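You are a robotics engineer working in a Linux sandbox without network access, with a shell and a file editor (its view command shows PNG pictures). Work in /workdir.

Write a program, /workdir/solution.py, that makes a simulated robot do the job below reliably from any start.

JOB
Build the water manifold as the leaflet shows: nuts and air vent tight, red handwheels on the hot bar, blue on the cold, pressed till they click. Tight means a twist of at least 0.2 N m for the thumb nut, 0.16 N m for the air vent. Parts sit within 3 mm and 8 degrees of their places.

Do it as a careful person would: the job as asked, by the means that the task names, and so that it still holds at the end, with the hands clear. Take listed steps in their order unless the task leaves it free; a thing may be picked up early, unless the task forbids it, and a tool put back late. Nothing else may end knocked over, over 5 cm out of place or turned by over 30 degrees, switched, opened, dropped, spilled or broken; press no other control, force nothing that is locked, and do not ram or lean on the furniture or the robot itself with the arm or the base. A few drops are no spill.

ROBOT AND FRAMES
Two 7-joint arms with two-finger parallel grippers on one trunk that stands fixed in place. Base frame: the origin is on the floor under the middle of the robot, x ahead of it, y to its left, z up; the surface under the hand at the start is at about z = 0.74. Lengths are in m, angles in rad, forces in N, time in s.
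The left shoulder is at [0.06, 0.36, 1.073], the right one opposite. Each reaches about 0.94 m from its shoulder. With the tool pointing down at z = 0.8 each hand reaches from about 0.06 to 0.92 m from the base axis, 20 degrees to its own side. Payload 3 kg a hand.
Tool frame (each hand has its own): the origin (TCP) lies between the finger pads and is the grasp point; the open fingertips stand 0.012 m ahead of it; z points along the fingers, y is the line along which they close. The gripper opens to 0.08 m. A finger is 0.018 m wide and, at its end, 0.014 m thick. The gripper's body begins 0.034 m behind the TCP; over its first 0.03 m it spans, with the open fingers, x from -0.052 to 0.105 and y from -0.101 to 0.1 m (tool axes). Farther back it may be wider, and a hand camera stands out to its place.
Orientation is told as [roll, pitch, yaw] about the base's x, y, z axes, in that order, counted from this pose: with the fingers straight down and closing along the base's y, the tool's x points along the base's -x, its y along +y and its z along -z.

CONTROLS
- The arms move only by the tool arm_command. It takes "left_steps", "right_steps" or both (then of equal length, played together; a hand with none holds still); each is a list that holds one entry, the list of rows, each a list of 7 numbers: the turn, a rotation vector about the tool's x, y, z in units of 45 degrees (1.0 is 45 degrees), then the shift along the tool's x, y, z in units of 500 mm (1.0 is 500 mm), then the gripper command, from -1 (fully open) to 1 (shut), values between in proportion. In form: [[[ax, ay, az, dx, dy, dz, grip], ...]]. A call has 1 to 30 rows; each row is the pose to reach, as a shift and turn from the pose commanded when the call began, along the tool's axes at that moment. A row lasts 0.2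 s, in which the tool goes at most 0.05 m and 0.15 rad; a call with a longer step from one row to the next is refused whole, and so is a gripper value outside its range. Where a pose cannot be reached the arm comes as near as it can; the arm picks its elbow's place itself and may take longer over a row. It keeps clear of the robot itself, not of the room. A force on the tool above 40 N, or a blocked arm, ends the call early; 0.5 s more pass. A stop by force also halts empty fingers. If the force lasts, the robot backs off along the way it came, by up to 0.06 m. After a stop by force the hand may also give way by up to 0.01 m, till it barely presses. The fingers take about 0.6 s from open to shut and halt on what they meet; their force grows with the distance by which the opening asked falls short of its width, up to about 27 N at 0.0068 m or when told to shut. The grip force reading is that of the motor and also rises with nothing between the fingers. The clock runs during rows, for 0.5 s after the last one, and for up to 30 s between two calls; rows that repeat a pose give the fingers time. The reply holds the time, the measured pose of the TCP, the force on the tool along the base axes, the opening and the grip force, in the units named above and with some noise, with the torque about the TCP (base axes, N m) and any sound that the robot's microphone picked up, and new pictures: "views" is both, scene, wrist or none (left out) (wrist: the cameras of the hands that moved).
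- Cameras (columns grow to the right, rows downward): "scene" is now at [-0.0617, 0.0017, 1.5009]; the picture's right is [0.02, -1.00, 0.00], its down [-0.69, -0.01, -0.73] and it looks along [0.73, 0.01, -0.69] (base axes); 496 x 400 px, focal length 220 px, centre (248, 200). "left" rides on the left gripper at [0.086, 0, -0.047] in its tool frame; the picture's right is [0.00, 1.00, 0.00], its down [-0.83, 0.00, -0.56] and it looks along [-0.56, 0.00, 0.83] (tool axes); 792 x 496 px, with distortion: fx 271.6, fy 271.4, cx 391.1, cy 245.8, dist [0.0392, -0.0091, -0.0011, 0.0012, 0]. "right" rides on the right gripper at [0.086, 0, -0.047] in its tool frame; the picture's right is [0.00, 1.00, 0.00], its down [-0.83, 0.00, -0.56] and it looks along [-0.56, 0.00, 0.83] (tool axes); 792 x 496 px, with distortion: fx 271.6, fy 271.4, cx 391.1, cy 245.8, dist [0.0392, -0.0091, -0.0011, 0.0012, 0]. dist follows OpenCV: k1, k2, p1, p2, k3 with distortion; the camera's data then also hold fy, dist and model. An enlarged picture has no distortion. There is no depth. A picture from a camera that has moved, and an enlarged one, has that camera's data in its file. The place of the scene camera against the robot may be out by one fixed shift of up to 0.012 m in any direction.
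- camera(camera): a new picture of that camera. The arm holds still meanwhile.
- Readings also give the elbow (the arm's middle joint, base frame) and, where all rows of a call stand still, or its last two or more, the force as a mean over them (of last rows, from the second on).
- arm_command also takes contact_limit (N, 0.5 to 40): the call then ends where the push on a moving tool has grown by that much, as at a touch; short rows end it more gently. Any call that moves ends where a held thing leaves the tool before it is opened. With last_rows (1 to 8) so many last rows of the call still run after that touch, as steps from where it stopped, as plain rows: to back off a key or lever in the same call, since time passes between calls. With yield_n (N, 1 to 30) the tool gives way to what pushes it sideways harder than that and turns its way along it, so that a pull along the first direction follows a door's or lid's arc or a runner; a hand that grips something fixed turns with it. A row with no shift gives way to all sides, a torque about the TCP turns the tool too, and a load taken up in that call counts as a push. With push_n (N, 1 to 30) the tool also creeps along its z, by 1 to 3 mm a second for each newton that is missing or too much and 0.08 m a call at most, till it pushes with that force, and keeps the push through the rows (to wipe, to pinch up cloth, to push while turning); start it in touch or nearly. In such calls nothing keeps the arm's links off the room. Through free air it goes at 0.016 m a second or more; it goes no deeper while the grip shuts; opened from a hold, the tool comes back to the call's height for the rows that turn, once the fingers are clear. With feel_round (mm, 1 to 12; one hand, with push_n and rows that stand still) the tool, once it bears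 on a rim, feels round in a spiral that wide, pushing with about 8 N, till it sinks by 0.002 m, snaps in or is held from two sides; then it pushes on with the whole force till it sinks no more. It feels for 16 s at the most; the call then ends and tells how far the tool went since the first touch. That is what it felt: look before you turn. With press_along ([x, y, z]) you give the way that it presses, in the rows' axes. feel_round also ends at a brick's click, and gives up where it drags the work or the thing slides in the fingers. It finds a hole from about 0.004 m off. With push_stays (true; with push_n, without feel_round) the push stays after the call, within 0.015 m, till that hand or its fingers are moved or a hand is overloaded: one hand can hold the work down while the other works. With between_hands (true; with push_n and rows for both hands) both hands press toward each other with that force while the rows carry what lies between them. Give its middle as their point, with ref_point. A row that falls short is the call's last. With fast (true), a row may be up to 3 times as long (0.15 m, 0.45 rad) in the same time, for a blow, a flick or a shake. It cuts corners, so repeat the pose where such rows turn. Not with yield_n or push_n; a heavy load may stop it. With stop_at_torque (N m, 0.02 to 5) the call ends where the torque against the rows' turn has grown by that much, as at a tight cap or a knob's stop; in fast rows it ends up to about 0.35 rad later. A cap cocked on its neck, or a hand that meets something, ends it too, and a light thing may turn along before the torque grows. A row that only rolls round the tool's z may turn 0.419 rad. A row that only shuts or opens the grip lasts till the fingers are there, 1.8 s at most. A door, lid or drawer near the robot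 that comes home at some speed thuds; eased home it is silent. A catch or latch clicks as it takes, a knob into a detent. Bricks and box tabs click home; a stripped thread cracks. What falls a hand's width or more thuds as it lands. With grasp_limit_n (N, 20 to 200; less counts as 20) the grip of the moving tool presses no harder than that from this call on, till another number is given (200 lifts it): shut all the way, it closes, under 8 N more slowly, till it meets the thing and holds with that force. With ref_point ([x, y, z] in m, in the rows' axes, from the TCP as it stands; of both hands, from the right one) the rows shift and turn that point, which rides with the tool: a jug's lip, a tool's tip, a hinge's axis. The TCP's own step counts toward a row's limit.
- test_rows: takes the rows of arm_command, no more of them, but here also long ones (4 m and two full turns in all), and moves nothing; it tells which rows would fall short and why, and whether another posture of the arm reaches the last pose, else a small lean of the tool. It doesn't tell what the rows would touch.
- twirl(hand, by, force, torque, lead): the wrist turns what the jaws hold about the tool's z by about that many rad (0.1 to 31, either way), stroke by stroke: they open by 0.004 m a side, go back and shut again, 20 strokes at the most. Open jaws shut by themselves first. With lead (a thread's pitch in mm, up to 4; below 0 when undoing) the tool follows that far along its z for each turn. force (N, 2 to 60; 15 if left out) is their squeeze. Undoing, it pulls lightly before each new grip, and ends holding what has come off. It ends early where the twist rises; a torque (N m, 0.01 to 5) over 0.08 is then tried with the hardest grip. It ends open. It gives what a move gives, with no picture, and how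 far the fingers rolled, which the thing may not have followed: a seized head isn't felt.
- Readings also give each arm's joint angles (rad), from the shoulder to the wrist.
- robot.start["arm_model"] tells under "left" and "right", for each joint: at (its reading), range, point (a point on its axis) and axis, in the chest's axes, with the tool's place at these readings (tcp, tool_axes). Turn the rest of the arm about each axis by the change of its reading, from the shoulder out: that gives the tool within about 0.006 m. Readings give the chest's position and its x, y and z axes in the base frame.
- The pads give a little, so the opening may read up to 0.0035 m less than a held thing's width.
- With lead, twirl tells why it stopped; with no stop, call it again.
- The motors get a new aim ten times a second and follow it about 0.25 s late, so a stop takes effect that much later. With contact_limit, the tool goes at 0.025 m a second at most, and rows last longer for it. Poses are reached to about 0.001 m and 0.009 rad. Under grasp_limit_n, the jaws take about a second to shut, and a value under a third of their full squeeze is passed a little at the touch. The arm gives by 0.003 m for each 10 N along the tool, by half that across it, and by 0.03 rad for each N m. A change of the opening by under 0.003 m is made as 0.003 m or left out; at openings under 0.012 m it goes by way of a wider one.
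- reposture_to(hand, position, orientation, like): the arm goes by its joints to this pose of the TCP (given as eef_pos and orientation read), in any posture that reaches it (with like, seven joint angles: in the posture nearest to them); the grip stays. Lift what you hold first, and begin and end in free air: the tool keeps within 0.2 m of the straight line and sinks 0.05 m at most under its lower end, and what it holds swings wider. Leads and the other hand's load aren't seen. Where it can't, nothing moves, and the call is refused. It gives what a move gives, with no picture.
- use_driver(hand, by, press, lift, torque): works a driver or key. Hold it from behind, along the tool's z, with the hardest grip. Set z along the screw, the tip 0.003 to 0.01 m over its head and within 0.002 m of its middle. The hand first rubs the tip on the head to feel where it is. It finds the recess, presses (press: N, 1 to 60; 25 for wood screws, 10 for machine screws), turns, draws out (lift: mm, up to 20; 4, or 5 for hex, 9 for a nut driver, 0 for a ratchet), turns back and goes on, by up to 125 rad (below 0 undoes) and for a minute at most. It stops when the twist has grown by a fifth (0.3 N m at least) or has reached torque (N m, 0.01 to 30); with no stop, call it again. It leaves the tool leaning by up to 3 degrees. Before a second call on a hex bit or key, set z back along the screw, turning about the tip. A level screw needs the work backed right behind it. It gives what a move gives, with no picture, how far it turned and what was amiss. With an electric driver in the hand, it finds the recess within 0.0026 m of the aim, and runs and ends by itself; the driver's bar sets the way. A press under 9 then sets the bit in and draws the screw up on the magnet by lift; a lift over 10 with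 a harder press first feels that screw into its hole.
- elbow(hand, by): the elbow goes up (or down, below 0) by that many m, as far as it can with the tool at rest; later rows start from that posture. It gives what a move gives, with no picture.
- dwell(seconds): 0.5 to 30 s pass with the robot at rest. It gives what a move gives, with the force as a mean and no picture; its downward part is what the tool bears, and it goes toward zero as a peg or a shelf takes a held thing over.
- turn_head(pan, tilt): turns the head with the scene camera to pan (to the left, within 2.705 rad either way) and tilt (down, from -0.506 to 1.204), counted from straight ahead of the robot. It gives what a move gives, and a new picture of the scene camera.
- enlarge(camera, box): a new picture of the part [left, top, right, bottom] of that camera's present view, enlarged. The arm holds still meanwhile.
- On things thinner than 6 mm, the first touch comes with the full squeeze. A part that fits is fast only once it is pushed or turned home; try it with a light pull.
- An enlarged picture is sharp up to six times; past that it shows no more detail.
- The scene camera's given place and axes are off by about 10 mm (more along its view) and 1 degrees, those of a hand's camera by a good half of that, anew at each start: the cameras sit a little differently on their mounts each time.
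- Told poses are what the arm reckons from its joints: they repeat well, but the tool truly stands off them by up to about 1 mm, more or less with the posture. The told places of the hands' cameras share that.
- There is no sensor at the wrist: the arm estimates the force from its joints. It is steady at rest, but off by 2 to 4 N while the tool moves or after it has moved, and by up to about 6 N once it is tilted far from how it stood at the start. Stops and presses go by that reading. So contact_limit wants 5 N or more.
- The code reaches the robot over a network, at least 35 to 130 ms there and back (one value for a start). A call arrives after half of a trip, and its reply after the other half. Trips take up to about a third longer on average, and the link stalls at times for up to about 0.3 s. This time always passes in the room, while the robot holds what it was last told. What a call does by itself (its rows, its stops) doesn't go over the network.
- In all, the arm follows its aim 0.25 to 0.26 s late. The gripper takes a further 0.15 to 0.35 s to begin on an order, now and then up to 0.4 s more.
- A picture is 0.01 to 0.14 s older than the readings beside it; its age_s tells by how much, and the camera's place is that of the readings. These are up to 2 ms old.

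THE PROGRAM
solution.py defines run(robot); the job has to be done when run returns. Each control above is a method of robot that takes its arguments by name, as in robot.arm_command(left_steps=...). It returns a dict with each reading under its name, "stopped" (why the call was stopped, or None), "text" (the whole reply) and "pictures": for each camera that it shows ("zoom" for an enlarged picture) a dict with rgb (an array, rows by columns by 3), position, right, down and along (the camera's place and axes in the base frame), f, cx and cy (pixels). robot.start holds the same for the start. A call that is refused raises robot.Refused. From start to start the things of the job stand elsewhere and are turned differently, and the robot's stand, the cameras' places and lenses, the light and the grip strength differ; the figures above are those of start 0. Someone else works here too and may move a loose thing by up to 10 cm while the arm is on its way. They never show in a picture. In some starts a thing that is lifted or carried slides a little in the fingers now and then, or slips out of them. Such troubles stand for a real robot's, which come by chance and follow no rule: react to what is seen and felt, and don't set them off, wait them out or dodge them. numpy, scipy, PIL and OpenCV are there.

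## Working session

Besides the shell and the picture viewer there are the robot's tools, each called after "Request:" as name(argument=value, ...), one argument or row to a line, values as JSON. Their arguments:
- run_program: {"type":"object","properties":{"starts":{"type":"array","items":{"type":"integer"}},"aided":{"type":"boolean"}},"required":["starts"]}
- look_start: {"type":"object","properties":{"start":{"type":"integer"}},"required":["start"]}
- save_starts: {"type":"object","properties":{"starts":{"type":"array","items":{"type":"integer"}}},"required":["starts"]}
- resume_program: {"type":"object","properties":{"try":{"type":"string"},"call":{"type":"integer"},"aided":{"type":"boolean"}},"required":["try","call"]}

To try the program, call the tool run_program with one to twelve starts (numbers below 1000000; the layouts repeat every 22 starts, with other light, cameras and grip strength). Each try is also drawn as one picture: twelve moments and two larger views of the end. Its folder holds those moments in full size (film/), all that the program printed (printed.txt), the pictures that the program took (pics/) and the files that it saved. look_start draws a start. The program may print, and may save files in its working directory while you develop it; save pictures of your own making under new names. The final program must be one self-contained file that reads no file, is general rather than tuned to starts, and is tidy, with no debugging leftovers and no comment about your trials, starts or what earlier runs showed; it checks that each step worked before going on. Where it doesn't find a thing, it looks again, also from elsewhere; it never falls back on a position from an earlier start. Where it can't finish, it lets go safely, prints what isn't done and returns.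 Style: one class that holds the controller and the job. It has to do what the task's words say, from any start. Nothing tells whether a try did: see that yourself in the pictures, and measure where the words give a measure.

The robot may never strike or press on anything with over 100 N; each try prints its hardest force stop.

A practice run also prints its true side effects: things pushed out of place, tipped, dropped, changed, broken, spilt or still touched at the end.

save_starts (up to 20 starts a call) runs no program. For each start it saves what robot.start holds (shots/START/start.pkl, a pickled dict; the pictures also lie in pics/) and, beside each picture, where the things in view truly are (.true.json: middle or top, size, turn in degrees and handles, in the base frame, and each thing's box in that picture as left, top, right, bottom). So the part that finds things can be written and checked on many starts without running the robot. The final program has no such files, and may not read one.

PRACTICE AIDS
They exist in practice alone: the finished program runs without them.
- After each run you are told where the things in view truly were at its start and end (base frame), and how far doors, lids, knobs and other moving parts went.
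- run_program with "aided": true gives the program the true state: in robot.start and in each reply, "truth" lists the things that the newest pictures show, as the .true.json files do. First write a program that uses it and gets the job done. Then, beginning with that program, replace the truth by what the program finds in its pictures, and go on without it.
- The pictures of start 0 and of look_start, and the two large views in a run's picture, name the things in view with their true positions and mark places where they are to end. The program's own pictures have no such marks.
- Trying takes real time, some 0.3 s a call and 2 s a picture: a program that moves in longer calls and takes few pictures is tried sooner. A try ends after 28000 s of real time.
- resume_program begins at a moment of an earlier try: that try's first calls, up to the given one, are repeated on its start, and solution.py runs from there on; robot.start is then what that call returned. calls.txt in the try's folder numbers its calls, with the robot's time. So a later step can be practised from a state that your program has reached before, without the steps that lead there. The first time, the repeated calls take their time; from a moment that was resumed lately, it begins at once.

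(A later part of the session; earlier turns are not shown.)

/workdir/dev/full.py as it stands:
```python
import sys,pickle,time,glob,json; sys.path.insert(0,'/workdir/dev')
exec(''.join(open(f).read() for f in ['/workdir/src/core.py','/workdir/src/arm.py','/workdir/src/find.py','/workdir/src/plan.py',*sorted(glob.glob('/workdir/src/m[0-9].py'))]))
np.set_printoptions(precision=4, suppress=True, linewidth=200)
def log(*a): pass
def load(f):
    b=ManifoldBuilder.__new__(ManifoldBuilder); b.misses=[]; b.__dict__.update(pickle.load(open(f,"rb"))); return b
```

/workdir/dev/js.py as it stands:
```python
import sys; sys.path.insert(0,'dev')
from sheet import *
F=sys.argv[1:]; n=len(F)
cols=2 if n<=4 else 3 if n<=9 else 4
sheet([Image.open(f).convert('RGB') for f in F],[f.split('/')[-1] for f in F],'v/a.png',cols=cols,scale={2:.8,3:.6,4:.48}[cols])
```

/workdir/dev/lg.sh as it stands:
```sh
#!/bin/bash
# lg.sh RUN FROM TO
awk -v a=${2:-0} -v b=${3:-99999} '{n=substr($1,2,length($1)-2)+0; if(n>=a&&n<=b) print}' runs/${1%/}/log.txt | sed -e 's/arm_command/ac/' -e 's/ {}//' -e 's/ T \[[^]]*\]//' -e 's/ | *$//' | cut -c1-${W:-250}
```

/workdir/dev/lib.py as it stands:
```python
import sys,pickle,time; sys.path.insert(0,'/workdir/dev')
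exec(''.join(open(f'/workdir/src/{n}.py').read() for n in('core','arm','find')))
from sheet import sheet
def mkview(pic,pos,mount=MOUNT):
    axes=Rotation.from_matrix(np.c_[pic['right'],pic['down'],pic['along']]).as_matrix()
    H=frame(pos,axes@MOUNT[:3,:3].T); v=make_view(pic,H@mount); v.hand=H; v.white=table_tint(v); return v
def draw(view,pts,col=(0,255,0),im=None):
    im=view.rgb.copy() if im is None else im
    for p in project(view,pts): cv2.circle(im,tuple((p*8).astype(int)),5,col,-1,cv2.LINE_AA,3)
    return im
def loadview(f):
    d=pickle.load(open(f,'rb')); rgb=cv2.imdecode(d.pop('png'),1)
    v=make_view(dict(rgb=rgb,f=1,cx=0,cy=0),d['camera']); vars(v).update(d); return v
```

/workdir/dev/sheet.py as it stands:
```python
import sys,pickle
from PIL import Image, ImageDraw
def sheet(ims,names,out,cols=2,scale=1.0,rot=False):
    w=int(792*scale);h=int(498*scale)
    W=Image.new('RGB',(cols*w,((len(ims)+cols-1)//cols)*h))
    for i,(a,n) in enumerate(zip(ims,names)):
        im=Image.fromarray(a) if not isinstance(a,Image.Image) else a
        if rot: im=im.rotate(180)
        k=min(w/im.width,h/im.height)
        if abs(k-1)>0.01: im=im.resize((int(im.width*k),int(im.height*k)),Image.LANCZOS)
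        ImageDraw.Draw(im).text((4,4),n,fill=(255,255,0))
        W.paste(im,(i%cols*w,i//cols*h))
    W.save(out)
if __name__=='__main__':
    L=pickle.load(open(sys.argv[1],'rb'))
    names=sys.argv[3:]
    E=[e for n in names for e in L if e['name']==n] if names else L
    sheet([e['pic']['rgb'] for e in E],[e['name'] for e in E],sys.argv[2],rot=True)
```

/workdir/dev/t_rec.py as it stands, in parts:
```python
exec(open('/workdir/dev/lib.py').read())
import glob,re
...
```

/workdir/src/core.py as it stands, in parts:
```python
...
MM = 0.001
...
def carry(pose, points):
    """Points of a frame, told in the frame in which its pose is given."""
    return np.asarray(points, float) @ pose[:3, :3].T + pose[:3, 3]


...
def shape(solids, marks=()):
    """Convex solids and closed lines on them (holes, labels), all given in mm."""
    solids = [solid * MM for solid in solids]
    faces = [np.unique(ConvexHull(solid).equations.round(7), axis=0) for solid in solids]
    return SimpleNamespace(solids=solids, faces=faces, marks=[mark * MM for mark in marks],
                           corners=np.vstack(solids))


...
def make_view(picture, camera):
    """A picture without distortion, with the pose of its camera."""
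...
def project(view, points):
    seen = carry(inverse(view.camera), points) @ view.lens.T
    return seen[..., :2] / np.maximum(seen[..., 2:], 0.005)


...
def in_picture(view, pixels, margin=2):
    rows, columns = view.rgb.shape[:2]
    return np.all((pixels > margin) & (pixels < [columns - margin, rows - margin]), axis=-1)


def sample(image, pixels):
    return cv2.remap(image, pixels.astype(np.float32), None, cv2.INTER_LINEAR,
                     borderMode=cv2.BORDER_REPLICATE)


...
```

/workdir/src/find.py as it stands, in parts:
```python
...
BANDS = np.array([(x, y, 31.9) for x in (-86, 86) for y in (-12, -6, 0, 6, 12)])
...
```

```bash
cd /workdir; W=260 dev/lg.sh 030_start3 56 58; W=260 dev/lg.sh 030_start6 56 75 | grep -E "plan|spotted|TROU"; W=200 dev/lg.sh 030_start9 56 62; ls runs/030_start3/state* runs/030_start6/state*; grep plan runs/023_start3/log.txt | head -3
```

```text
[56]   spotted [('hot bar', 0.773, 0.291), ('cold bar', 0.726, -0.172), ('holder', 0.826, 0.434), ('clamp', 0.619, 0.459), ('clamp', 0.707, 0.408), ('red wheel', 0.764, -0.32), ('red wheel', 0.848, -0.255), ('red wheel', 0.91, -0.31), ('blue wheel', 0.775, -0.
[56] ===== hot bar
[57] ac right pos [ 0.6192 -0.1699  1.0331] w 0.0796 g 0.1 F [0.7, -0.9, -0.3]
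[58]   spotted [('hot bar', 0.726, -0.172), ('cold bar', 0.726, -0.172), ('holder', 0.826, 0.434), ('clamp', 0.619, 0.459), ('clamp', 0.707, 0.408), ('red wheel', 0.765, -0.32), ('red wheel', 0.848, -0.255), ('red wheel', 0.91, -0.31), ('blue wheel', 0.853, -0
[58] > plan cold bar NONE
[58] TROUBLE no hand can bring the cold bar to its place
[56]   spotted [('hot bar', 0.717, 0.304), ('cold bar', 0.712, -0.18), ('holder', 0.859, 0.44), ('clamp', 0.755, 0.472), ('clamp', 0.621, 0.425), ('red wheel', 0.772, -0.315), ('red wheel', 0.832, -0.258), ('red wheel', 0.828, -0.403), ('blue wheel', 0.766, -0
[58]   spotted [('hot bar', 0.717, 0.304), ('cold bar', 0.712, -0.18), ('holder', 0.859, 0.44), ('clamp', 0.755, 0.472), ('clamp', 0.621, 0.425), ('red wheel', 0.772, -0.315), ('red wheel', 0.831, -0.258), ('red wheel', 0.827, -0.402), ('blue wheel', 0.748, -0
[58] > plan cold bar right grip 0 [ 0.7118 -0.1797  0.7399] (0.0, 0.28) (0.0, 0.27) cost 2.3 [ 0.7755 -0.1753  0.74  ]
[73]   spotted [('hot bar', 0.775, -0.175), ('cold bar', 0.776, -0.175), ('holder', 0.859, 0.44), ('clamp', 0.755, 0.472), ('clamp', 0.621, 0.425), ('red wheel', 0.831, -0.257), ('red wheel', 0.772, -0.315), ('red wheel', 0.827, -0.403), ('blue wheel', 0.748, 
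[73] > plan cold bar right grip 0 [ 0.7755 -0.1753  0.74  ] (0.0, 0.27) (0.0, 2.18) cost 11.9 LAST
[75]   spotted [('hot bar', 0.775, -0.175), ('cold bar', 0.776, -0.175), ('holder', 0.859, 0.44), ('clamp', 0.755, 0.472), ('clamp', 0.621, 0.425), ('red wheel', 0.772, -0.315), ('red wheel', 0.831, -0.257), ('red wheel', 0.828, -0.402), ('blue wheel', 0.749, 
[75] > plan hot bar NONE
[75] TROUBLE no hand can bring the hot bar to its place
[56]   spotted [('hot bar', 0.741, 0.293), ('cold bar', 0.735, -0.174), ('holder', 0.84, 0.467), ('clamp', 0.608, 0.451), ('clamp', 0.718, 0.43), ('red wheel', 0.743, -0.325), ('red wheel', 0.819, -0.
[56] ===== hot bar
[57] ac right pos [ 0.6187 -0.1702  1.0329] w 0.0799 g 0.0 F [1.2, 0.4, -1.1]
[58]   spotted [('hot bar', 0.741, 0.293), ('cold bar', 0.735, -0.175), ('holder', 0.84, 0.467), ('clamp', 0.608, 0.451), ('clamp', 0.718, 0.43), ('red wheel', 0.819, -0.258), ('red wheel', 0.743, -0.
[58] > plan cold bar right grip 4 [ 0.7352 -0.1746  0.7399] (0.15, 0.23) (0.15, 0.28) cost 3.9 [ 0.6955 -0.1745  0.74  ]
[59] ac right pos [ 0.7662 -0.1829  0.9172] w 0.0799 g 0.1 F [-0.8, 0.6, -1.9]
[60]   fit cold bar [ 0.7355 -0.1746  0.7399] d [ 0.26  0.08 -0.01] turn [ 0.     0.    -0.001] sup 0.68
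[61] ac right pos [ 0.7532 -0.1722  0.799 ] w 0.0432 g 0.1 F [-0.2, 0.2, -1.0] | stops so far: 1, the hardest at 40 N stopped in row 5 (right hand): the force on the tool passed its limit at 40 N (the
[61] TROUBLE the right hand was stopped on its way (stopped in row 5 (right hand): the force on the tool passed its limit at 40 N (the readings are from after the stop); the commanded pose is now the 
[62] ac right pos [ 0.7538 -0.1722  0.7993] w 0.0488 g 0.0 F [0.0, 0.3, -1.8] | stops so far: 1, the hardest at 40 N
runs/030_start3/state_0056_hot_bar.pkl
runs/030_start3/state_0058_trouble.pkl
runs/030_start3/state_0060_hot_bar.pkl
runs/030_start3/state_0062_trouble.pkl
runs/030_start3/state_0064_hot_bar.pkl
runs/030_start3/state_0066_trouble.pkl
runs/030_start6/state_0056_hot_bar.pkl
runs/030_start6/state_0075_trouble.pkl
runs/030_start6/state_0077_hot_bar.pkl
runs/030_start6/state_0081_trouble.pkl
runs/030_start6/state_0083_hot_bar.pkl
runs/030_start6/state_0087_trouble.pkl
[58] > plan cold bar right grip 4 [ 0.726  -0.1721  0.7399] (0.15, 0.28) (0.15, 0.29) cost 3.8 [ 0.6955 -0.1751  0.74  ]
[73] > plan cold bar right grip 4 [ 0.6955 -0.1751  0.7398] (0.15, 0.29) (0.15, 2.13) cost 2.7 LAST
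[76] > plan hot bar left grip 1 [0.7733 0.2913 0.7398] (0.0, 3.29) (0.0, 2.03) cost 4.9 LAST
```

```bash
cd /workdir; sed -n 59,62p runs/030_start9/calls.txt | cut -c1-300; ls runs/030_start9/film; cat > /tmp/p.py <<'E'
exec(open('/workdir/dev/full.py').read()); 
def loadview(f):
    d=pickle.load(open(f,'rb')); rgb=cv2.imdecode(d.pop('png'),1)
    v=make_view(dict(rgb=rgb,f=1,cx=0,cy=0),d['camera']); vars(v).update(d); return v
for r in sorted(glob.glob('runs/025_*')+glob.glob('runs/030_*')):
    st=sorted(glob.glob(r+'/state*hot_bar*'))[0]; b=load(st); out=[]
    for f in sorted(glob.glob(r+'/view_0*'))[:2]:
        v=loadview(f)
        for t in b.loose:
            if t.kind.endswith('bar'):
                px=project(v,carry(t.pose,BANDS*MM))
                if in_picture(v,px).all():
                    c=np.median((sample(v.tint,px.reshape(2,-1,2))-v.white),axis=1)[:,1:]
                    out.append(t.kind[0]+' '+' '.join('%.2f,%.2f'%tuple(x) for x in c))
    print(r[-3:],' | '.join(out))
E
OMP_NUM_THREADS=1 python3 /tmp/p.py
```

```text
59 110.1 s arm_command
60 110.2 s enlarge
61 112.4 s arm_command
62 114.0 s arm_command
00_0s.png
01_25s.png
02_52s.png
03_78s.png
04_110s.png
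05_173s.png
06_203s.png
07_275s.png
08_357s.png
09_467s.png
10_586s.png
11_700s.png
100 h 0.79,0.02 1.18,0.08 | c -0.29,-0.48 -0.54,-0.65
101 h 0.58,0.02 1.08,0.07 | c -0.14,-0.39 -0.46,-0.66
102 h 0.47,0.04 1.07,0.08 | c -0.19,-0.42 -0.50,-0.64
103 h 0.48,0.05 1.06,0.06 | c -0.15,-0.38 -0.48,-0.62
104 h 0.59,0.03 1.10,0.08 | c -0.25,-0.42 -0.51,-0.62
105 h 0.59,0.02 1.10,0.09 | c -0.24,-0.45 -0.52,-0.65
106 h 0.77,0.03 1.12,0.09 | c -0.30,-0.47 -0.54,-0.64
107 h 0.72,0.03 1.17,0.08 | c -0.13,-0.34 -0.46,-0.62
108 h 0.61,0.02 1.13,0.08 | c -0.22,-0.40 -0.49,-0.63
109 h 0.56,0.02 1.10,0.05 | c -0.14,-0.38 -0.43,-0.63
110 h 0.51,0.04 1.08,0.07 | c -0.20,-0.42 -0.50,-0.63
111 h 0.62,0.02 1.07,0.07 | c -0.19,-0.40 -0.49,-0.63
rt0 h 0.47,0.06 1.08,0.07 | c -0.19,-0.40 -0.47,-0.62
rt1 h 0.49,0.05 1.06,0.06 | c -0.13,-0.37 -0.50,-0.64
t10 h 0.60,0.01 1.07,0.07 | c -0.29,-0.46 -0.53,-0.63
rt3 h 0.64,0.03 1.13,0.08 | c -0.12,-0.30 -0.42,-0.60
rt4 h 0.63,0.02 1.17,0.08 | c -0.31,-0.51 -0.53,-0.64
rt5 h 0.62,0.03 1.15,0.09 | c -0.23,-0.43 -0.47,-0.62
rt6 h 0.43,0.06 1.03,0.08 | c -0.12,-0.30 -0.42,-0.59
rt7 h 0.82,0.01 1.21,0.06 | c -0.16,-0.39 -0.49,-0.64
rt8 h 0.67,0.00 1.16,0.06 | c -0.33,-0.53 -0.54,-0.65
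rt9 h 0.53,0.02 1.11,0.06 | c -0.15,-0.37 -0.50,-0.63
```

```bash
cd /workdir; grep "^\[58\]   spotted" runs/030_start9/log.txt | cut -c150-700; python3 dev/js.py runs/030_start9/fit_0060_*.jpg runs/030_start9/film/04_110s.png
```

```text
ed wheel', 0.819, -0.258), ('red wheel', 0.743, -0.325), ('red wheel', 0.91, -0.412), ('blue wheel', 0.833, -0.344), ('blue wheel', 0.743, -0.252), ('blue wheel', 0.897, -0.318), ('vent', 0.613, -0.283), ('nut', 0.682, -0.251), ('nut', 0.65, -0.336), ('insert', 0.863, 0.518), ('insert', 0.812, 0.515), ('insert', 0.865, 0.468), ('insert', 0.814, 0.465), ('insert', 0.867, 0.418), ('insert', 0.817, 0.415)]
```

View /workdir/v/a.png

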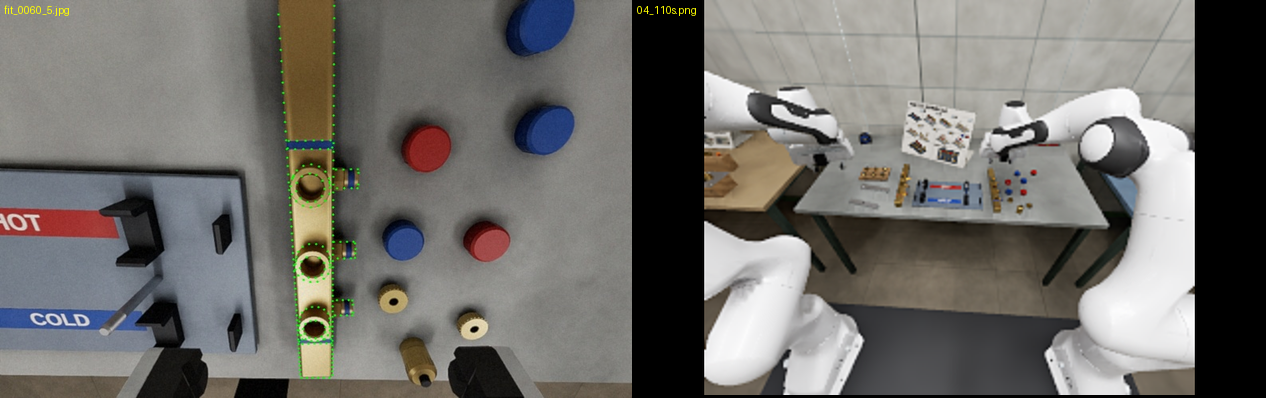

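```bash
cd /workdir; W=170 dev/lg.sh 030_start10 171 184 | grep -v spotted; echo; W=170 dev/lg.sh 030_start7 97 161 | grep -E "recog|plan|fit|lower|TROU|jigg"; grep -E "strays|recog" runs/030_start5/log.txt | sed -n 3,9p | cut -c1-200
```

```text
[171] TRUTH [([143.0, -126.0, 23.0], -81.0, 0)]
[171]   strays cold bar [([0.586, -0.087, 0.763], [0.0, 0.0, 1.0], 4), ([0.59, -0.054, 0.763], [0.0, 0.0, 1.0], 3)]
[172] ac right pos [ 0.5264 -0.1184  0.9268] w 0.08 g 0.1 F [1.3, 0.8, 0.6]
[174] ac right pos [ 0.575  -0.0977  0.9251] w 0.08 g 0.0 F [-0.2, 0.3, 1.1]
[175] ac right pos [ 0.5754 -0.0981  0.9247] w 0.08 g 0.0 F [0.4, 0.7, 1.1]
[176]   recognised cold bar [ 0.5879 -0.0872  0.7638] [-0.   -0.01  1.  ] foot 0.0 sup 0.82
[176] > plan cold bar right grip 2 [ 0.5896 -0.0708  0.7411] (-0.01, 1.88) (0.0, 2.07) cost 8.8 LAST
[177] ac right pos [0.6467 0.0419 0.8452] w 0.08 g 0.1 F [-0.6, 3.2, 0.6]
[178]   fit board [0.6953 0.0669 0.7399] d [ 0.84 -0.36 -0.1 ] turn [0. 0. 0.] sup 0.86
[179] ac right pos [ 0.5877 -0.0936  0.9325] w 0.08 g 0.1 F [1.0, 1.6, 0.8]
[180]   fit cold bar [ 0.5894 -0.0711  0.7408] d [-0.16 -0.27 -0.37] turn [-0.  0.  0.] sup 0.73
[181] ac right pos [ 0.5907 -0.0913  0.7979] w 0.043 g 0.2 F [1.9, 0.7, 0.1]
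[182]   fit cold bar [ 0.5897 -0.0712  0.7405] d [ 0.27 -0.14 -0.61] turn [-0.  0.  0.] sup 0.71
[183] ac right {'contact_limit': 10} pos [ 0.5914 -0.0909  0.7623] w 0.043 g 0.0 F [1.8, 1.2, 0.5]
[184] ac right pos [ 0.5916 -0.0905  0.7649] w 0.0352 g 24.0 F [1.7, 0.9, 3.9]
[184] TROUBLE the cold bar is not between the fingers

[102]   recognised hot bar [0.7528 0.0482 0.8078] [0.14 0.02 0.99] foot 41.6 sup 0.81
[102] > plan hot bar left grip 1 [0.7592 0.0645 0.7857] (-0.02, 2.0) (0.0, 2.01) cost 3.6 LAST
[105]   fit board [0.7048 0.0574 0.7398] d [ 0.61  0.04 -0.19] turn [ 0.  0. -0.] sup 0.58
[107]   fit hot bar [0.7605 0.0639 0.7857] d [ 1.28 -0.53 -0.08] turn [-0.     0.     0.012] sup 0.84
[109]   fit hot bar [0.7605 0.0642 0.7857] d [ 0.    0.28 -0.01] turn [ 0.  0. -0.] sup 0.8
[112]   fit hot bar [0.763  0.0641 0.7855] d [-0.44  0.07 -0.11] turn [-0.014 -0.    -0.   ] sup 0.7
[112]   fit hot bar [0.763  0.064  0.7855] d [-0.44  0.05 -0.09] turn [-0.015 -0.    -0.   ] sup 0.74
[115]   fit hot bar [0.7551 0.0573 0.7901] d [ 0.01 -0.23 -0.07] turn [-0.008 -0.    -0.   ] sup 0.69
[115]   fit hot bar [0.7551 0.0573 0.7901] d [ 0.01 -0.28 -0.09] turn [-0.009 -0.    -0.   ] sup 0.68
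[116] > lower 16.1
[117]   fit hot bar [0.7549 0.0567 0.7776] d [ 0.26 -1.78 -2.37] turn [-0.04 -0.    0.  ] sup 0.47
[117]   fit hot bar [0.7549 0.0555 0.7777] d [ 0.24 -2.97 -2.25] turn [-0.112 -0.001  0.   ] sup 0.62
[118] > jiggle
[119] > lower 15.7
[120]   fit hot bar [0.7551 0.0557 0.7778] d [ 0.   -0.6  -0.09] turn [-0.026 -0.     0.   ] sup 0.64
[120]   fit hot bar [0.7552 0.0555 0.7778] d [ 0.12 -0.8  -0.12] turn [-0.03 -0.    0.  ] sup 0.63
[121] > jiggle
[122] > lower 15.4
[122] TROUBLE the hot bar does not go in
[126]   fit hot bar [0.7451 0.2577 0.7527] d [ 0.75 -0.07 -0.66] turn [ 0.    -0.039  0.   ] sup 0.61
[126]   fit hot bar [0.7454 0.2577 0.7527] d [ 1.03 -0.08 -0.63] turn [ 0.    -0.047  0.   ] sup 0.6
[127] > lower -0.1
[132]   fit board [0.7042 0.0576 0.7399] d [-0.06  0.15 -0.13] turn [ 0.  0. -0.] sup 0.73
[132]   fit board [0.7042 0.0576 0.7399] d [ 0.16 -0.44 -0.13] turn [ 0.     0.    -0.004] sup 0.73
[132]   fit board [0.7037 0.0994 0.7399] d [-0.26 -0.61 -0.12] turn [ 0.     0.    -0.003] sup 0.35
[132]   fit board [0.7037 0.1316 0.7399] d [-0.33 -0.39 -0.14] turn [ 0.     0.    -0.007] sup 0.37
[134] > plan cold bar right grip 4 [ 0.6963 -0.1744  0.7399] (0.15, 0.28) (0.15, 2.15) cost 2.7 LAST
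[143]   recognised hot bar [0.7599 0.2484 0.763 ] [-0. -0.  1.] foot 0.0 sup 0.74
[143] > plan hot bar left grip 1 [0.7434 0.2577 0.74  ] (-0.0, 3.29) (0.0, 2.01) cost 14.9 LAST
[145]   fit board [0.7043 0.0576 0.7396] d [ 0.11  0.09 -0.38] turn [0.    0.    0.001] sup 0.76
[147]   fit hot bar [0.7433 0.2575 0.7397] d [-0.18 -0.19 -0.32] turn [-0.  0.  0.] sup 0.85
[149]   fit hot bar [0.7432 0.2581 0.7399] d [-0.06  0.53 -0.14] turn [-0.    -0.    -0.001] sup 0.8
[152]   fit hot bar [0.743  0.2571 0.74  ] d [-0.25 -0.18 -0.05] turn [-0.     0.004 -0.   ] sup 0.83
[152]   fit hot bar [0.743  0.2571 0.74  ] d [-0.2  -0.15 -0.06] turn [-0.     0.003 -0.   ] sup 0.84
[156]   fit hot bar [0.7544 0.0574 0.7912] d [-0.14  0.23 -0.1 ] turn [ 0.002  0.    -0.   ] sup 0.85
[156]   fit hot bar [0.7544 0.0572 0.7912] d [-0.12  0.04 -0.15] turn [ 0.001  0.    -0.   ] sup 0.84
[160] > lower 17.6
[161]   fit hot bar [0.7543 0.0567 0.7792] d [ 0.47 -0.29 -2.47] turn [-0.022 -0.     0.   ] sup 0.39
[161]   fit hot bar [0.7537 0.0546 0.7781] d [-0.06 -2.43 -3.64] turn [-0.11  -0.     0.001] sup 0.48
[161] TROUBLE the hot bar is not seen between the fingers
[139]   strays cold bar [([0.623, -0.061, 0.776], [0.0, 0.0, 1.0], 3), ([0.593, -0.048, 0.776], [0.0, 0.0, 1.0], 2), ([0.598, -0.024, 0.821], [0.0, 0.0, 1.0], 1)]
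[144]   recognised cold bar [ 0.6234 -0.0758  0.7689] [0.36 0.73 0.58] foot 0.0 sup 0.2
[150]   recognised cold bar [ 0.5946 -0.0462  0.7711] [-0.44 -0.9  -0.01] foot 4.0 sup 0.19
[156]   recognised cold bar [ 0.6386 -0.058   0.8085] [-0.4  -0.91 -0.11] foot 36.2 sup 0.19
[158]   strays cold bar [([0.585, -0.07, 0.776], [0.0, 0.0, 1.0], 1), ([0.616, -0.079, 0.776], [0.0, 0.0, 1.0], 1)]
[163]   recognised cold bar [ 0.6811 -0.0792  0.7784] [0.11 0.52 0.85] foot 8.3 sup 0.32
[169]   recognised cold bar [ 0.6245 -0.0728  0.7708] [0.22 0.96 0.15] foot 3.9 sup 0.25
```

```bash
cd /workdir; W=200 dev/lg.sh 030_start7 153 161 | grep -v fit; python3 dev/js.py runs/030_start7/fit_0145_*.jpg $(ls runs/030_start7/fit_0156_*.jpg | head -1) $(ls runs/030_start7/fit_0161_*.jpg | tail -1) runs/030_start10/fit_0182_*.jpg runs/030_start5/fit_0144_*.jpg
```

```text
[153] ac left pos [0.7642 0.2575 0.7788] w 0.0321 g 44.0 F [-0.8, 0.7, -6.2]
[154] ac left pos [0.7929 0.0761 0.816 ] w 0.0321 g 44.3 F [-1.5, 0.4, -5.7]
[155] ac left pos [0.7547 0.0361 0.8136] w 0.0321 g 44.2 F [0.2, 0.6, -4.7]
[157] ac left pos [0.7546 0.0376 0.8094] w 0.0321 g 43.6 F [0.3, 0.8, -1.4]
[158] ac left pos [0.7542 0.0376 0.8098] w 0.0321 g 43.6 F [1.8, 0.8, -0.3]
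[159] ac left pos [0.7544 0.0363 0.81  ] w 0.0321 g 43.8 F [0.6, 1.7, -0.3]
[160] ac left {'contact_limit': 10} pos [0.7539 0.0358 0.8038] w 0.0321 g 44.2 F [-1.3, 1.7, -3.3] | stopped in row 6 (left hand): the force on the tool changed by as much as was asked; the commanded 
[160] > lower 17.6
[161] TROUBLE the hot bar is not seen between the fingers
[161] LOST hot bar
```

View /workdir/v/a.png

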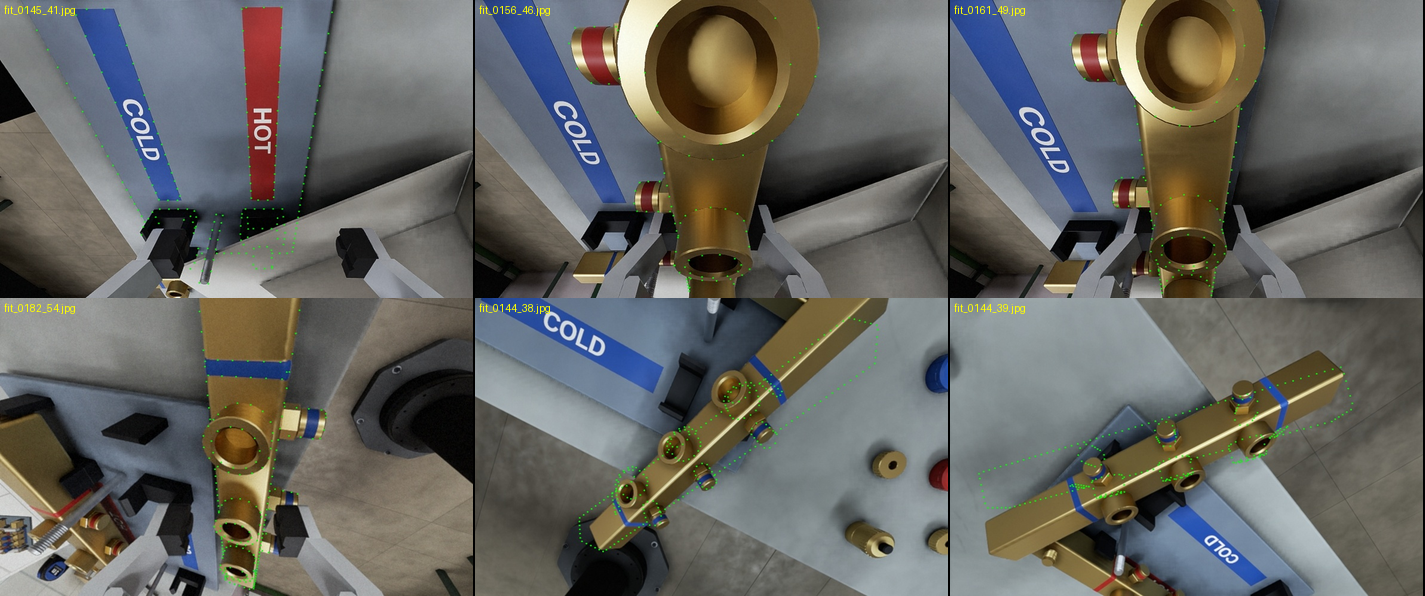

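View /workdir/runs/030_start7/film.png

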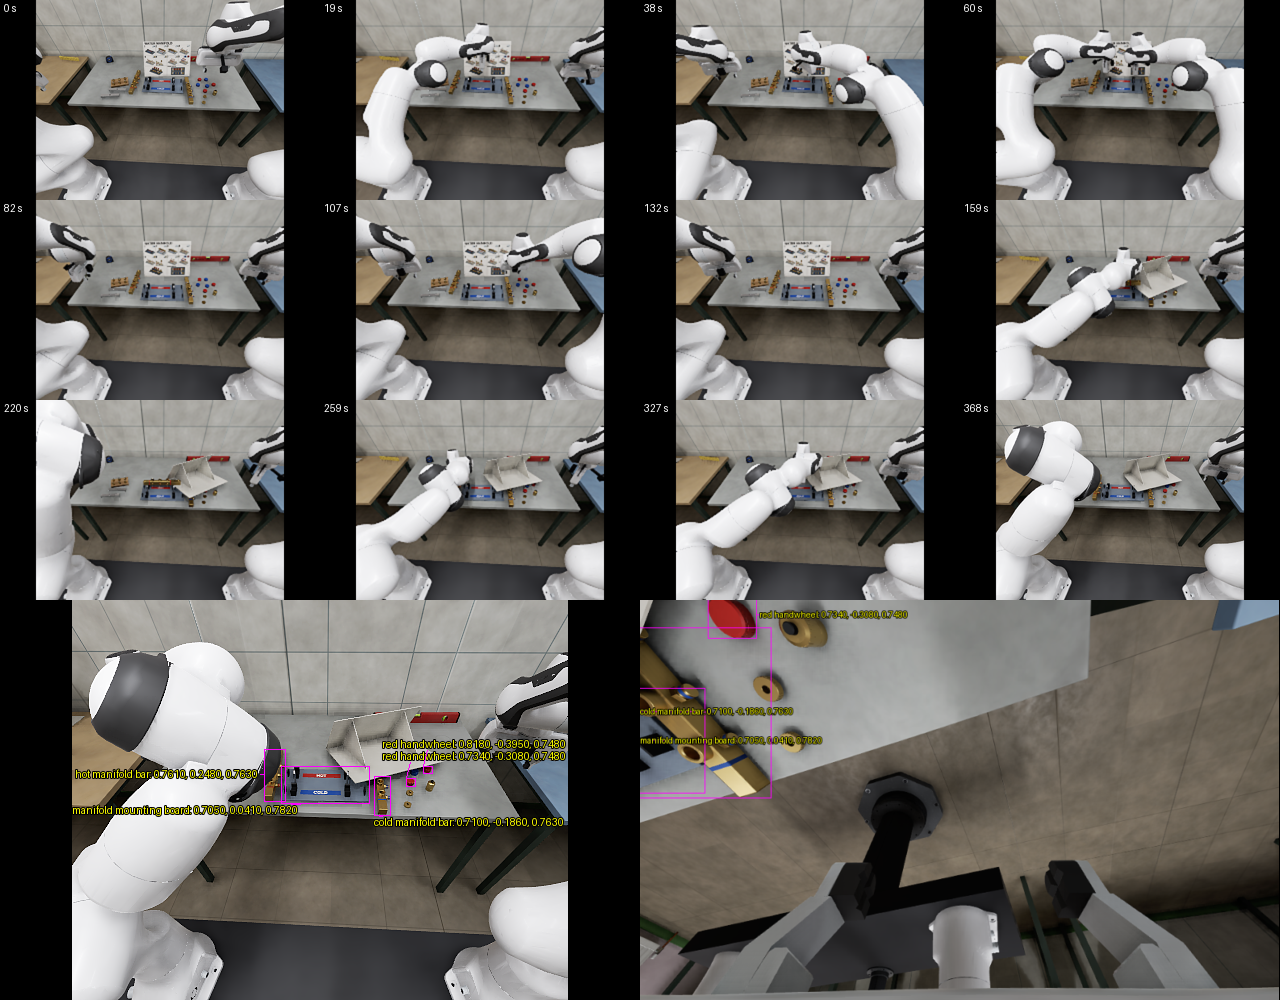

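```bash
cd /workdir; W=150 dev/lg.sh 030_start7 76 101 | grep -v -E "fit|spotted"; sed -n '76p;88p;97p;101p' runs/030_start7/calls.txt
```

```text
[76] > plan hot bar left grip 1 [0.8116 0.2898 0.7399] (0.0, 3.16) (0.0, 2.01) cost 4.8 LAST
[77] ac left pos [0.7556 0.038  0.8453] w 0.0795 g 0.0 F [-1.1, 2.4, 1.0]
[79] ac left pos [0.8212 0.2837 0.9302] w 0.0795 g 0.0 F [-1.0, -0.4, -1.0]
[81] ac left pos [0.8315 0.2889 0.7967] w 0.0537 g 0.1 F [0.5, 1.9, -0.4]
[83] ac left {'contact_limit': 10} pos [0.8319 0.288  0.7619] w 0.0537 g 0.0 F [0.3, 0.3, 0.5]
[84] ac left pos [0.8318 0.2886 0.7621] w 0.0321 g 44.2 F [-0.9, -0.1, -0.1]
[86] ac left pos [0.8324 0.2887 0.7797] w 0.0321 g 43.8 F [-0.1, 0.1, -6.6]
[87] ac left pos [0.82   0.2226 0.8016] w 0.0321 g 44.1 F [-0.8, 0.9, -7.8]
[88] ac left pos [0.7538 0.0377 0.8128] w 0.0402 g 0.4 F [1.8, -0.4, 1.4]
[88] DROP hot bar 17 22 at [20. 50. 72.]
[89] ac left pos [0.7534 0.0375 0.8986] w 0.0399 g 0.1 F [-1.1, -0.1, 1.0]
[89] TROUBLE injected drop
[90] ac left pos [0.7534 0.0375 0.8987] w 0.0 g 34.4 F [-1.1, 0.1, 1.1]
[91] ac left pos [0.559  0.5    0.9994] w 0.0 g 34.3 F [-0.2, 0.0, -0.4]
[92] ac right pos [0.6593 0.0559 1.0335] w 0.0801 g 0.0 F [-1.6, 0.7, 0.8]
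[93] ===== hot bar
[94] ac right pos [ 0.6197 -0.1689  1.0327] w 0.0801 g 0.0 F [-2.5, 0.4, 1.3]
[95] > plan cold bar right grip 4 [ 0.6963 -0.1744  0.7399] (0.15, 0.28) (0.15, 2.15) cost 2.7 LAST
[96] ac right pos [0.6583 0.0596 1.0326] w 0.0801 g 0.0 F [-1.5, 0.4, 1.2]
[97] TRUTH [([10.0, 49.0, 70.0], -90.0, 8)]
[97]   strays hot bar [([0.76, 0.051, 0.798], [0.0, 0.0, 1.0], 4), ([0.777, 0.083, 0.798], [0.0, 0.0, 1.0], 3), ([0.748, 0.042, 0.788], [0.0, 0.0, 1.0
[98] ac right pos [0.7007 0.0161 0.9628] w 0.0801 g 0.0 F [-1.9, 1.0, 0.5]
[100] ac right pos [0.7454 0.0369 0.9592] w 0.0801 g 0.1 F [-0.9, 0.3, -0.9]
[101] ac right pos [0.7454 0.0368 0.9592] w 0.0801 g 0.1 F [-0.5, 0.2, -1.1]
76 134.2 s enlarge
88 158.7 s arm_command
97 178.5 s enlarge
101 190.0 s arm_command
```

```bash
cd /workdir; ls shots | tr '\n' ' '; ls shots/7 shots/7/pics 2>/dev/null; python3 - <<'E'
import json,glob
names=set()
for f in glob.glob('shots/*/**/*.true.json',recursive=True):
    d=json.load(open(f))
    for t in (d if isinstance(d,list) else d.get('things',d)): names.add(t['name'])
print(names)
E
```

```text
0 1 10 11 12 13 14 15 16 17 18 19 2 20 21 22 23 3 4 5 6 7 8 9 shots/7:
pics
start.pkl

shots/7/pics:
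000_left.json
000_left.png
000_left.true.json
000_right.json
000_right.png
000_right.true.json
000_scene.json
000_scene.png
000_scene.true.json
{'red handwheel', 'blue handwheel', 'hot manifold bar', 'manifold mounting board', 'cold manifold bar', 'valve insert', 'clamp bar'}
```

```bash
cd /workdir; cat > /tmp/l.py <<'E'
exec(open('/workdir/dev/lib.py').read())
import glob
runs=sorted(glob.glob('runs/025_*'))+[f'runs/030_start{k}' for k in (3,4,5,6,7,8,9,10)]+['runs/029_start2']
tiles=[]
xs=np.arange(1.12,0.84,-0.0015); ys=np.arange(0.42,-0.32,-0.0015)
G=np.stack(np.meshgrid(xs,ys,[TABLE],indexing='ij'),-1)[:,:,0]
for r in runs:
    fs=sorted(glob.glob(r+'/view_0*'))[:2]; im=np.zeros((*G.shape[:2],3),np.uint8)
    for f,m in zip(fs,(G[...,1]>0.05,G[...,1]<=0.05)):
        v=loadview(f); px=project(v,G); ok=m&in_picture(v,px); im[ok]=sample(v.rgb,px)[ok]
    for x in (0.9,0.95,1.0): im[np.abs(xs-x).argmin(),::6]=(255,0,0)
    for y in (-0.2,-0.1,0,0.1,0.2,0.3): im[::6,np.abs(ys-y).argmin()]=(0,255,0)
    cv2.putText(im,r[-3:],(2,14),0,0.5,(255,255,0),1); tiles.append(im)
cv2.imwrite('v/a.png',np.vstack([np.hstack(tiles[i:i+3]) for i in range(0,21,3)])[...,::-1])
E
OMP_NUM_THREADS=1 python3 /tmp/l.py
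```

```text
(no output)
```

View /workdir/v/a.png

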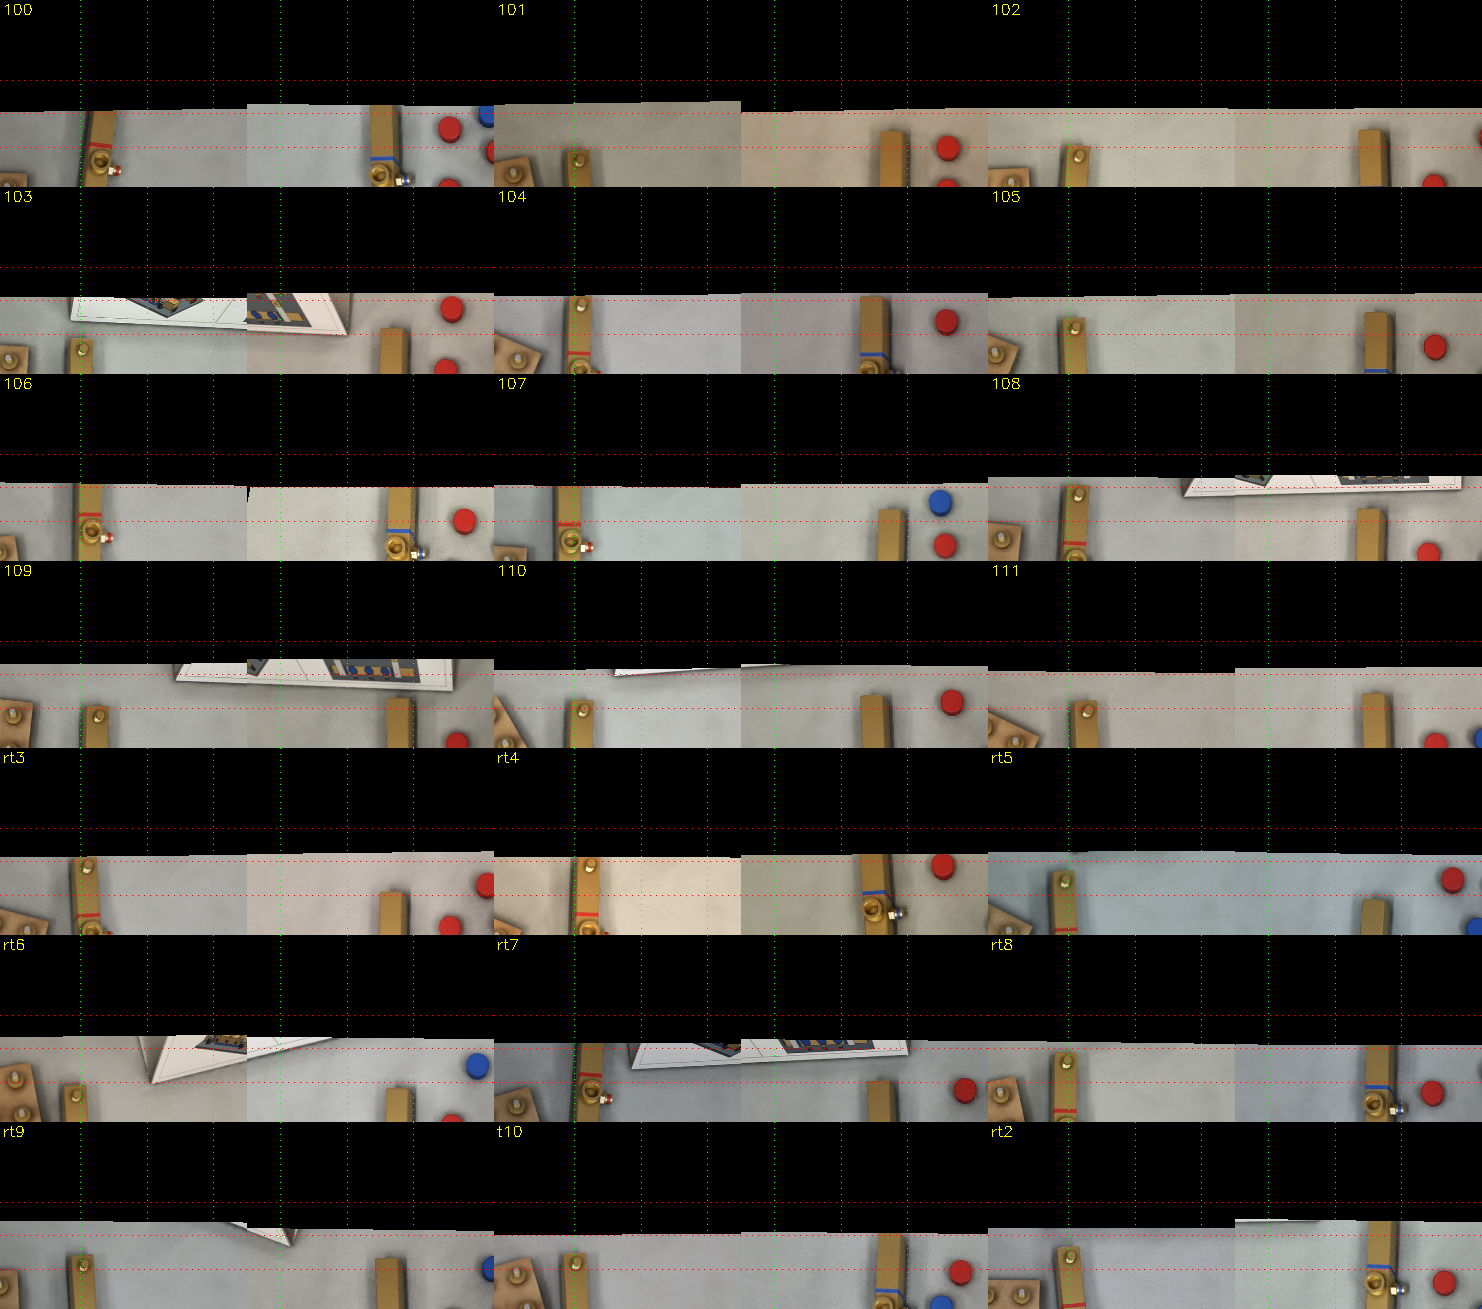

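```bash
cd /workdir; ls runs/030_start7/pics | head -8; python3 dev/js.py $(for k in 030_start7 030_start6 025_start103 025_start101 030_start4 030_start9; do ls runs/$k/pics/*left.png | sed -n 1p; done)
```

```text
000_left.json
000_left.png
000_right.json
000_right.png
000_scene.json
000_scene.png
004_left.json
004_left.png
```

View /workdir/v/a.png

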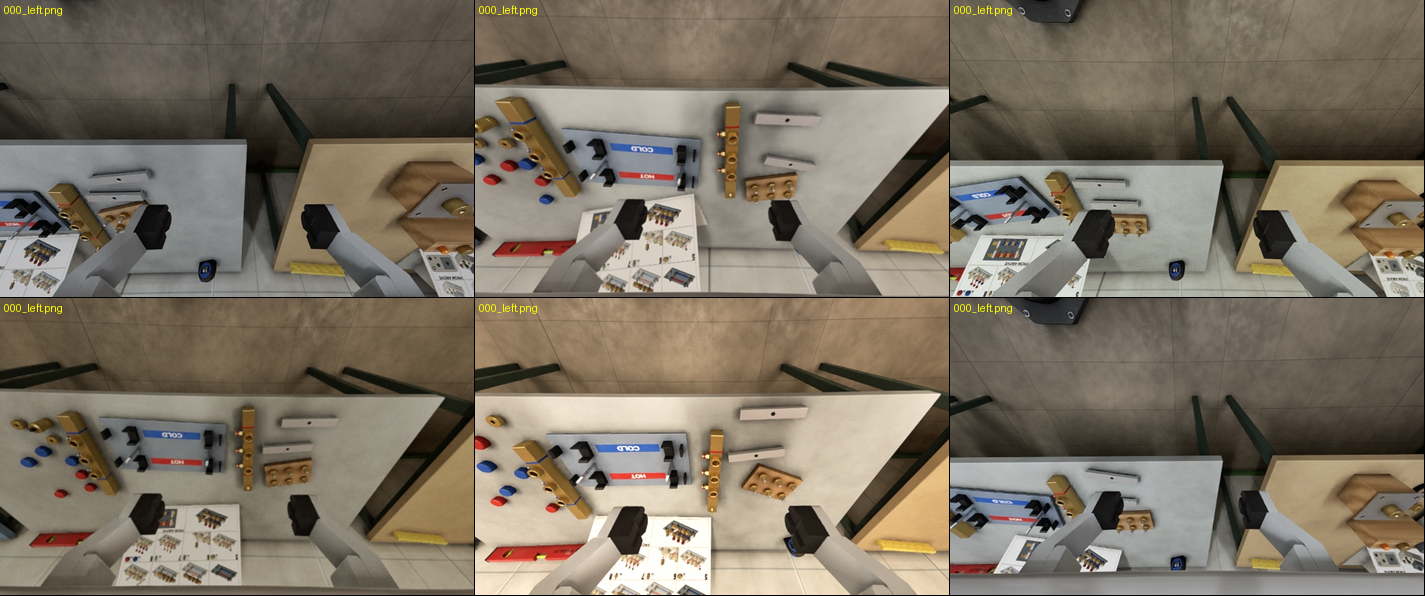

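```bash
cd /workdir; ls runs/030_start7/pics | grep -v zoom | tr '\n' ' '; cat runs/030_start7/pics/004_left.json | tr -d ' \n'; python3 dev/js.py $(for k in 030_start7 030_start6 025_start103 030_start4; do ls runs/$k/pics/*left.png | sed -n 2p; done)
```

```text
000_left.json 000_left.png 000_right.json 000_right.png 000_scene.json 000_scene.png 004_left.json 004_left.png 029_right.json 029_right.png {"position":[0.607,0.0618,1.0366],"right":[0.0011,1.0,0.002],"down":[0.8271,-0.0021,0.562],"along":[0.562,0.001,-0.8272],"f":271.6,"cx":391.1,"cy":245.8,"fy":271.4,"dist":[0.0392,-0.0091,-0.0011,0.0012,0],"model":"radial","age_s":0.036}
```

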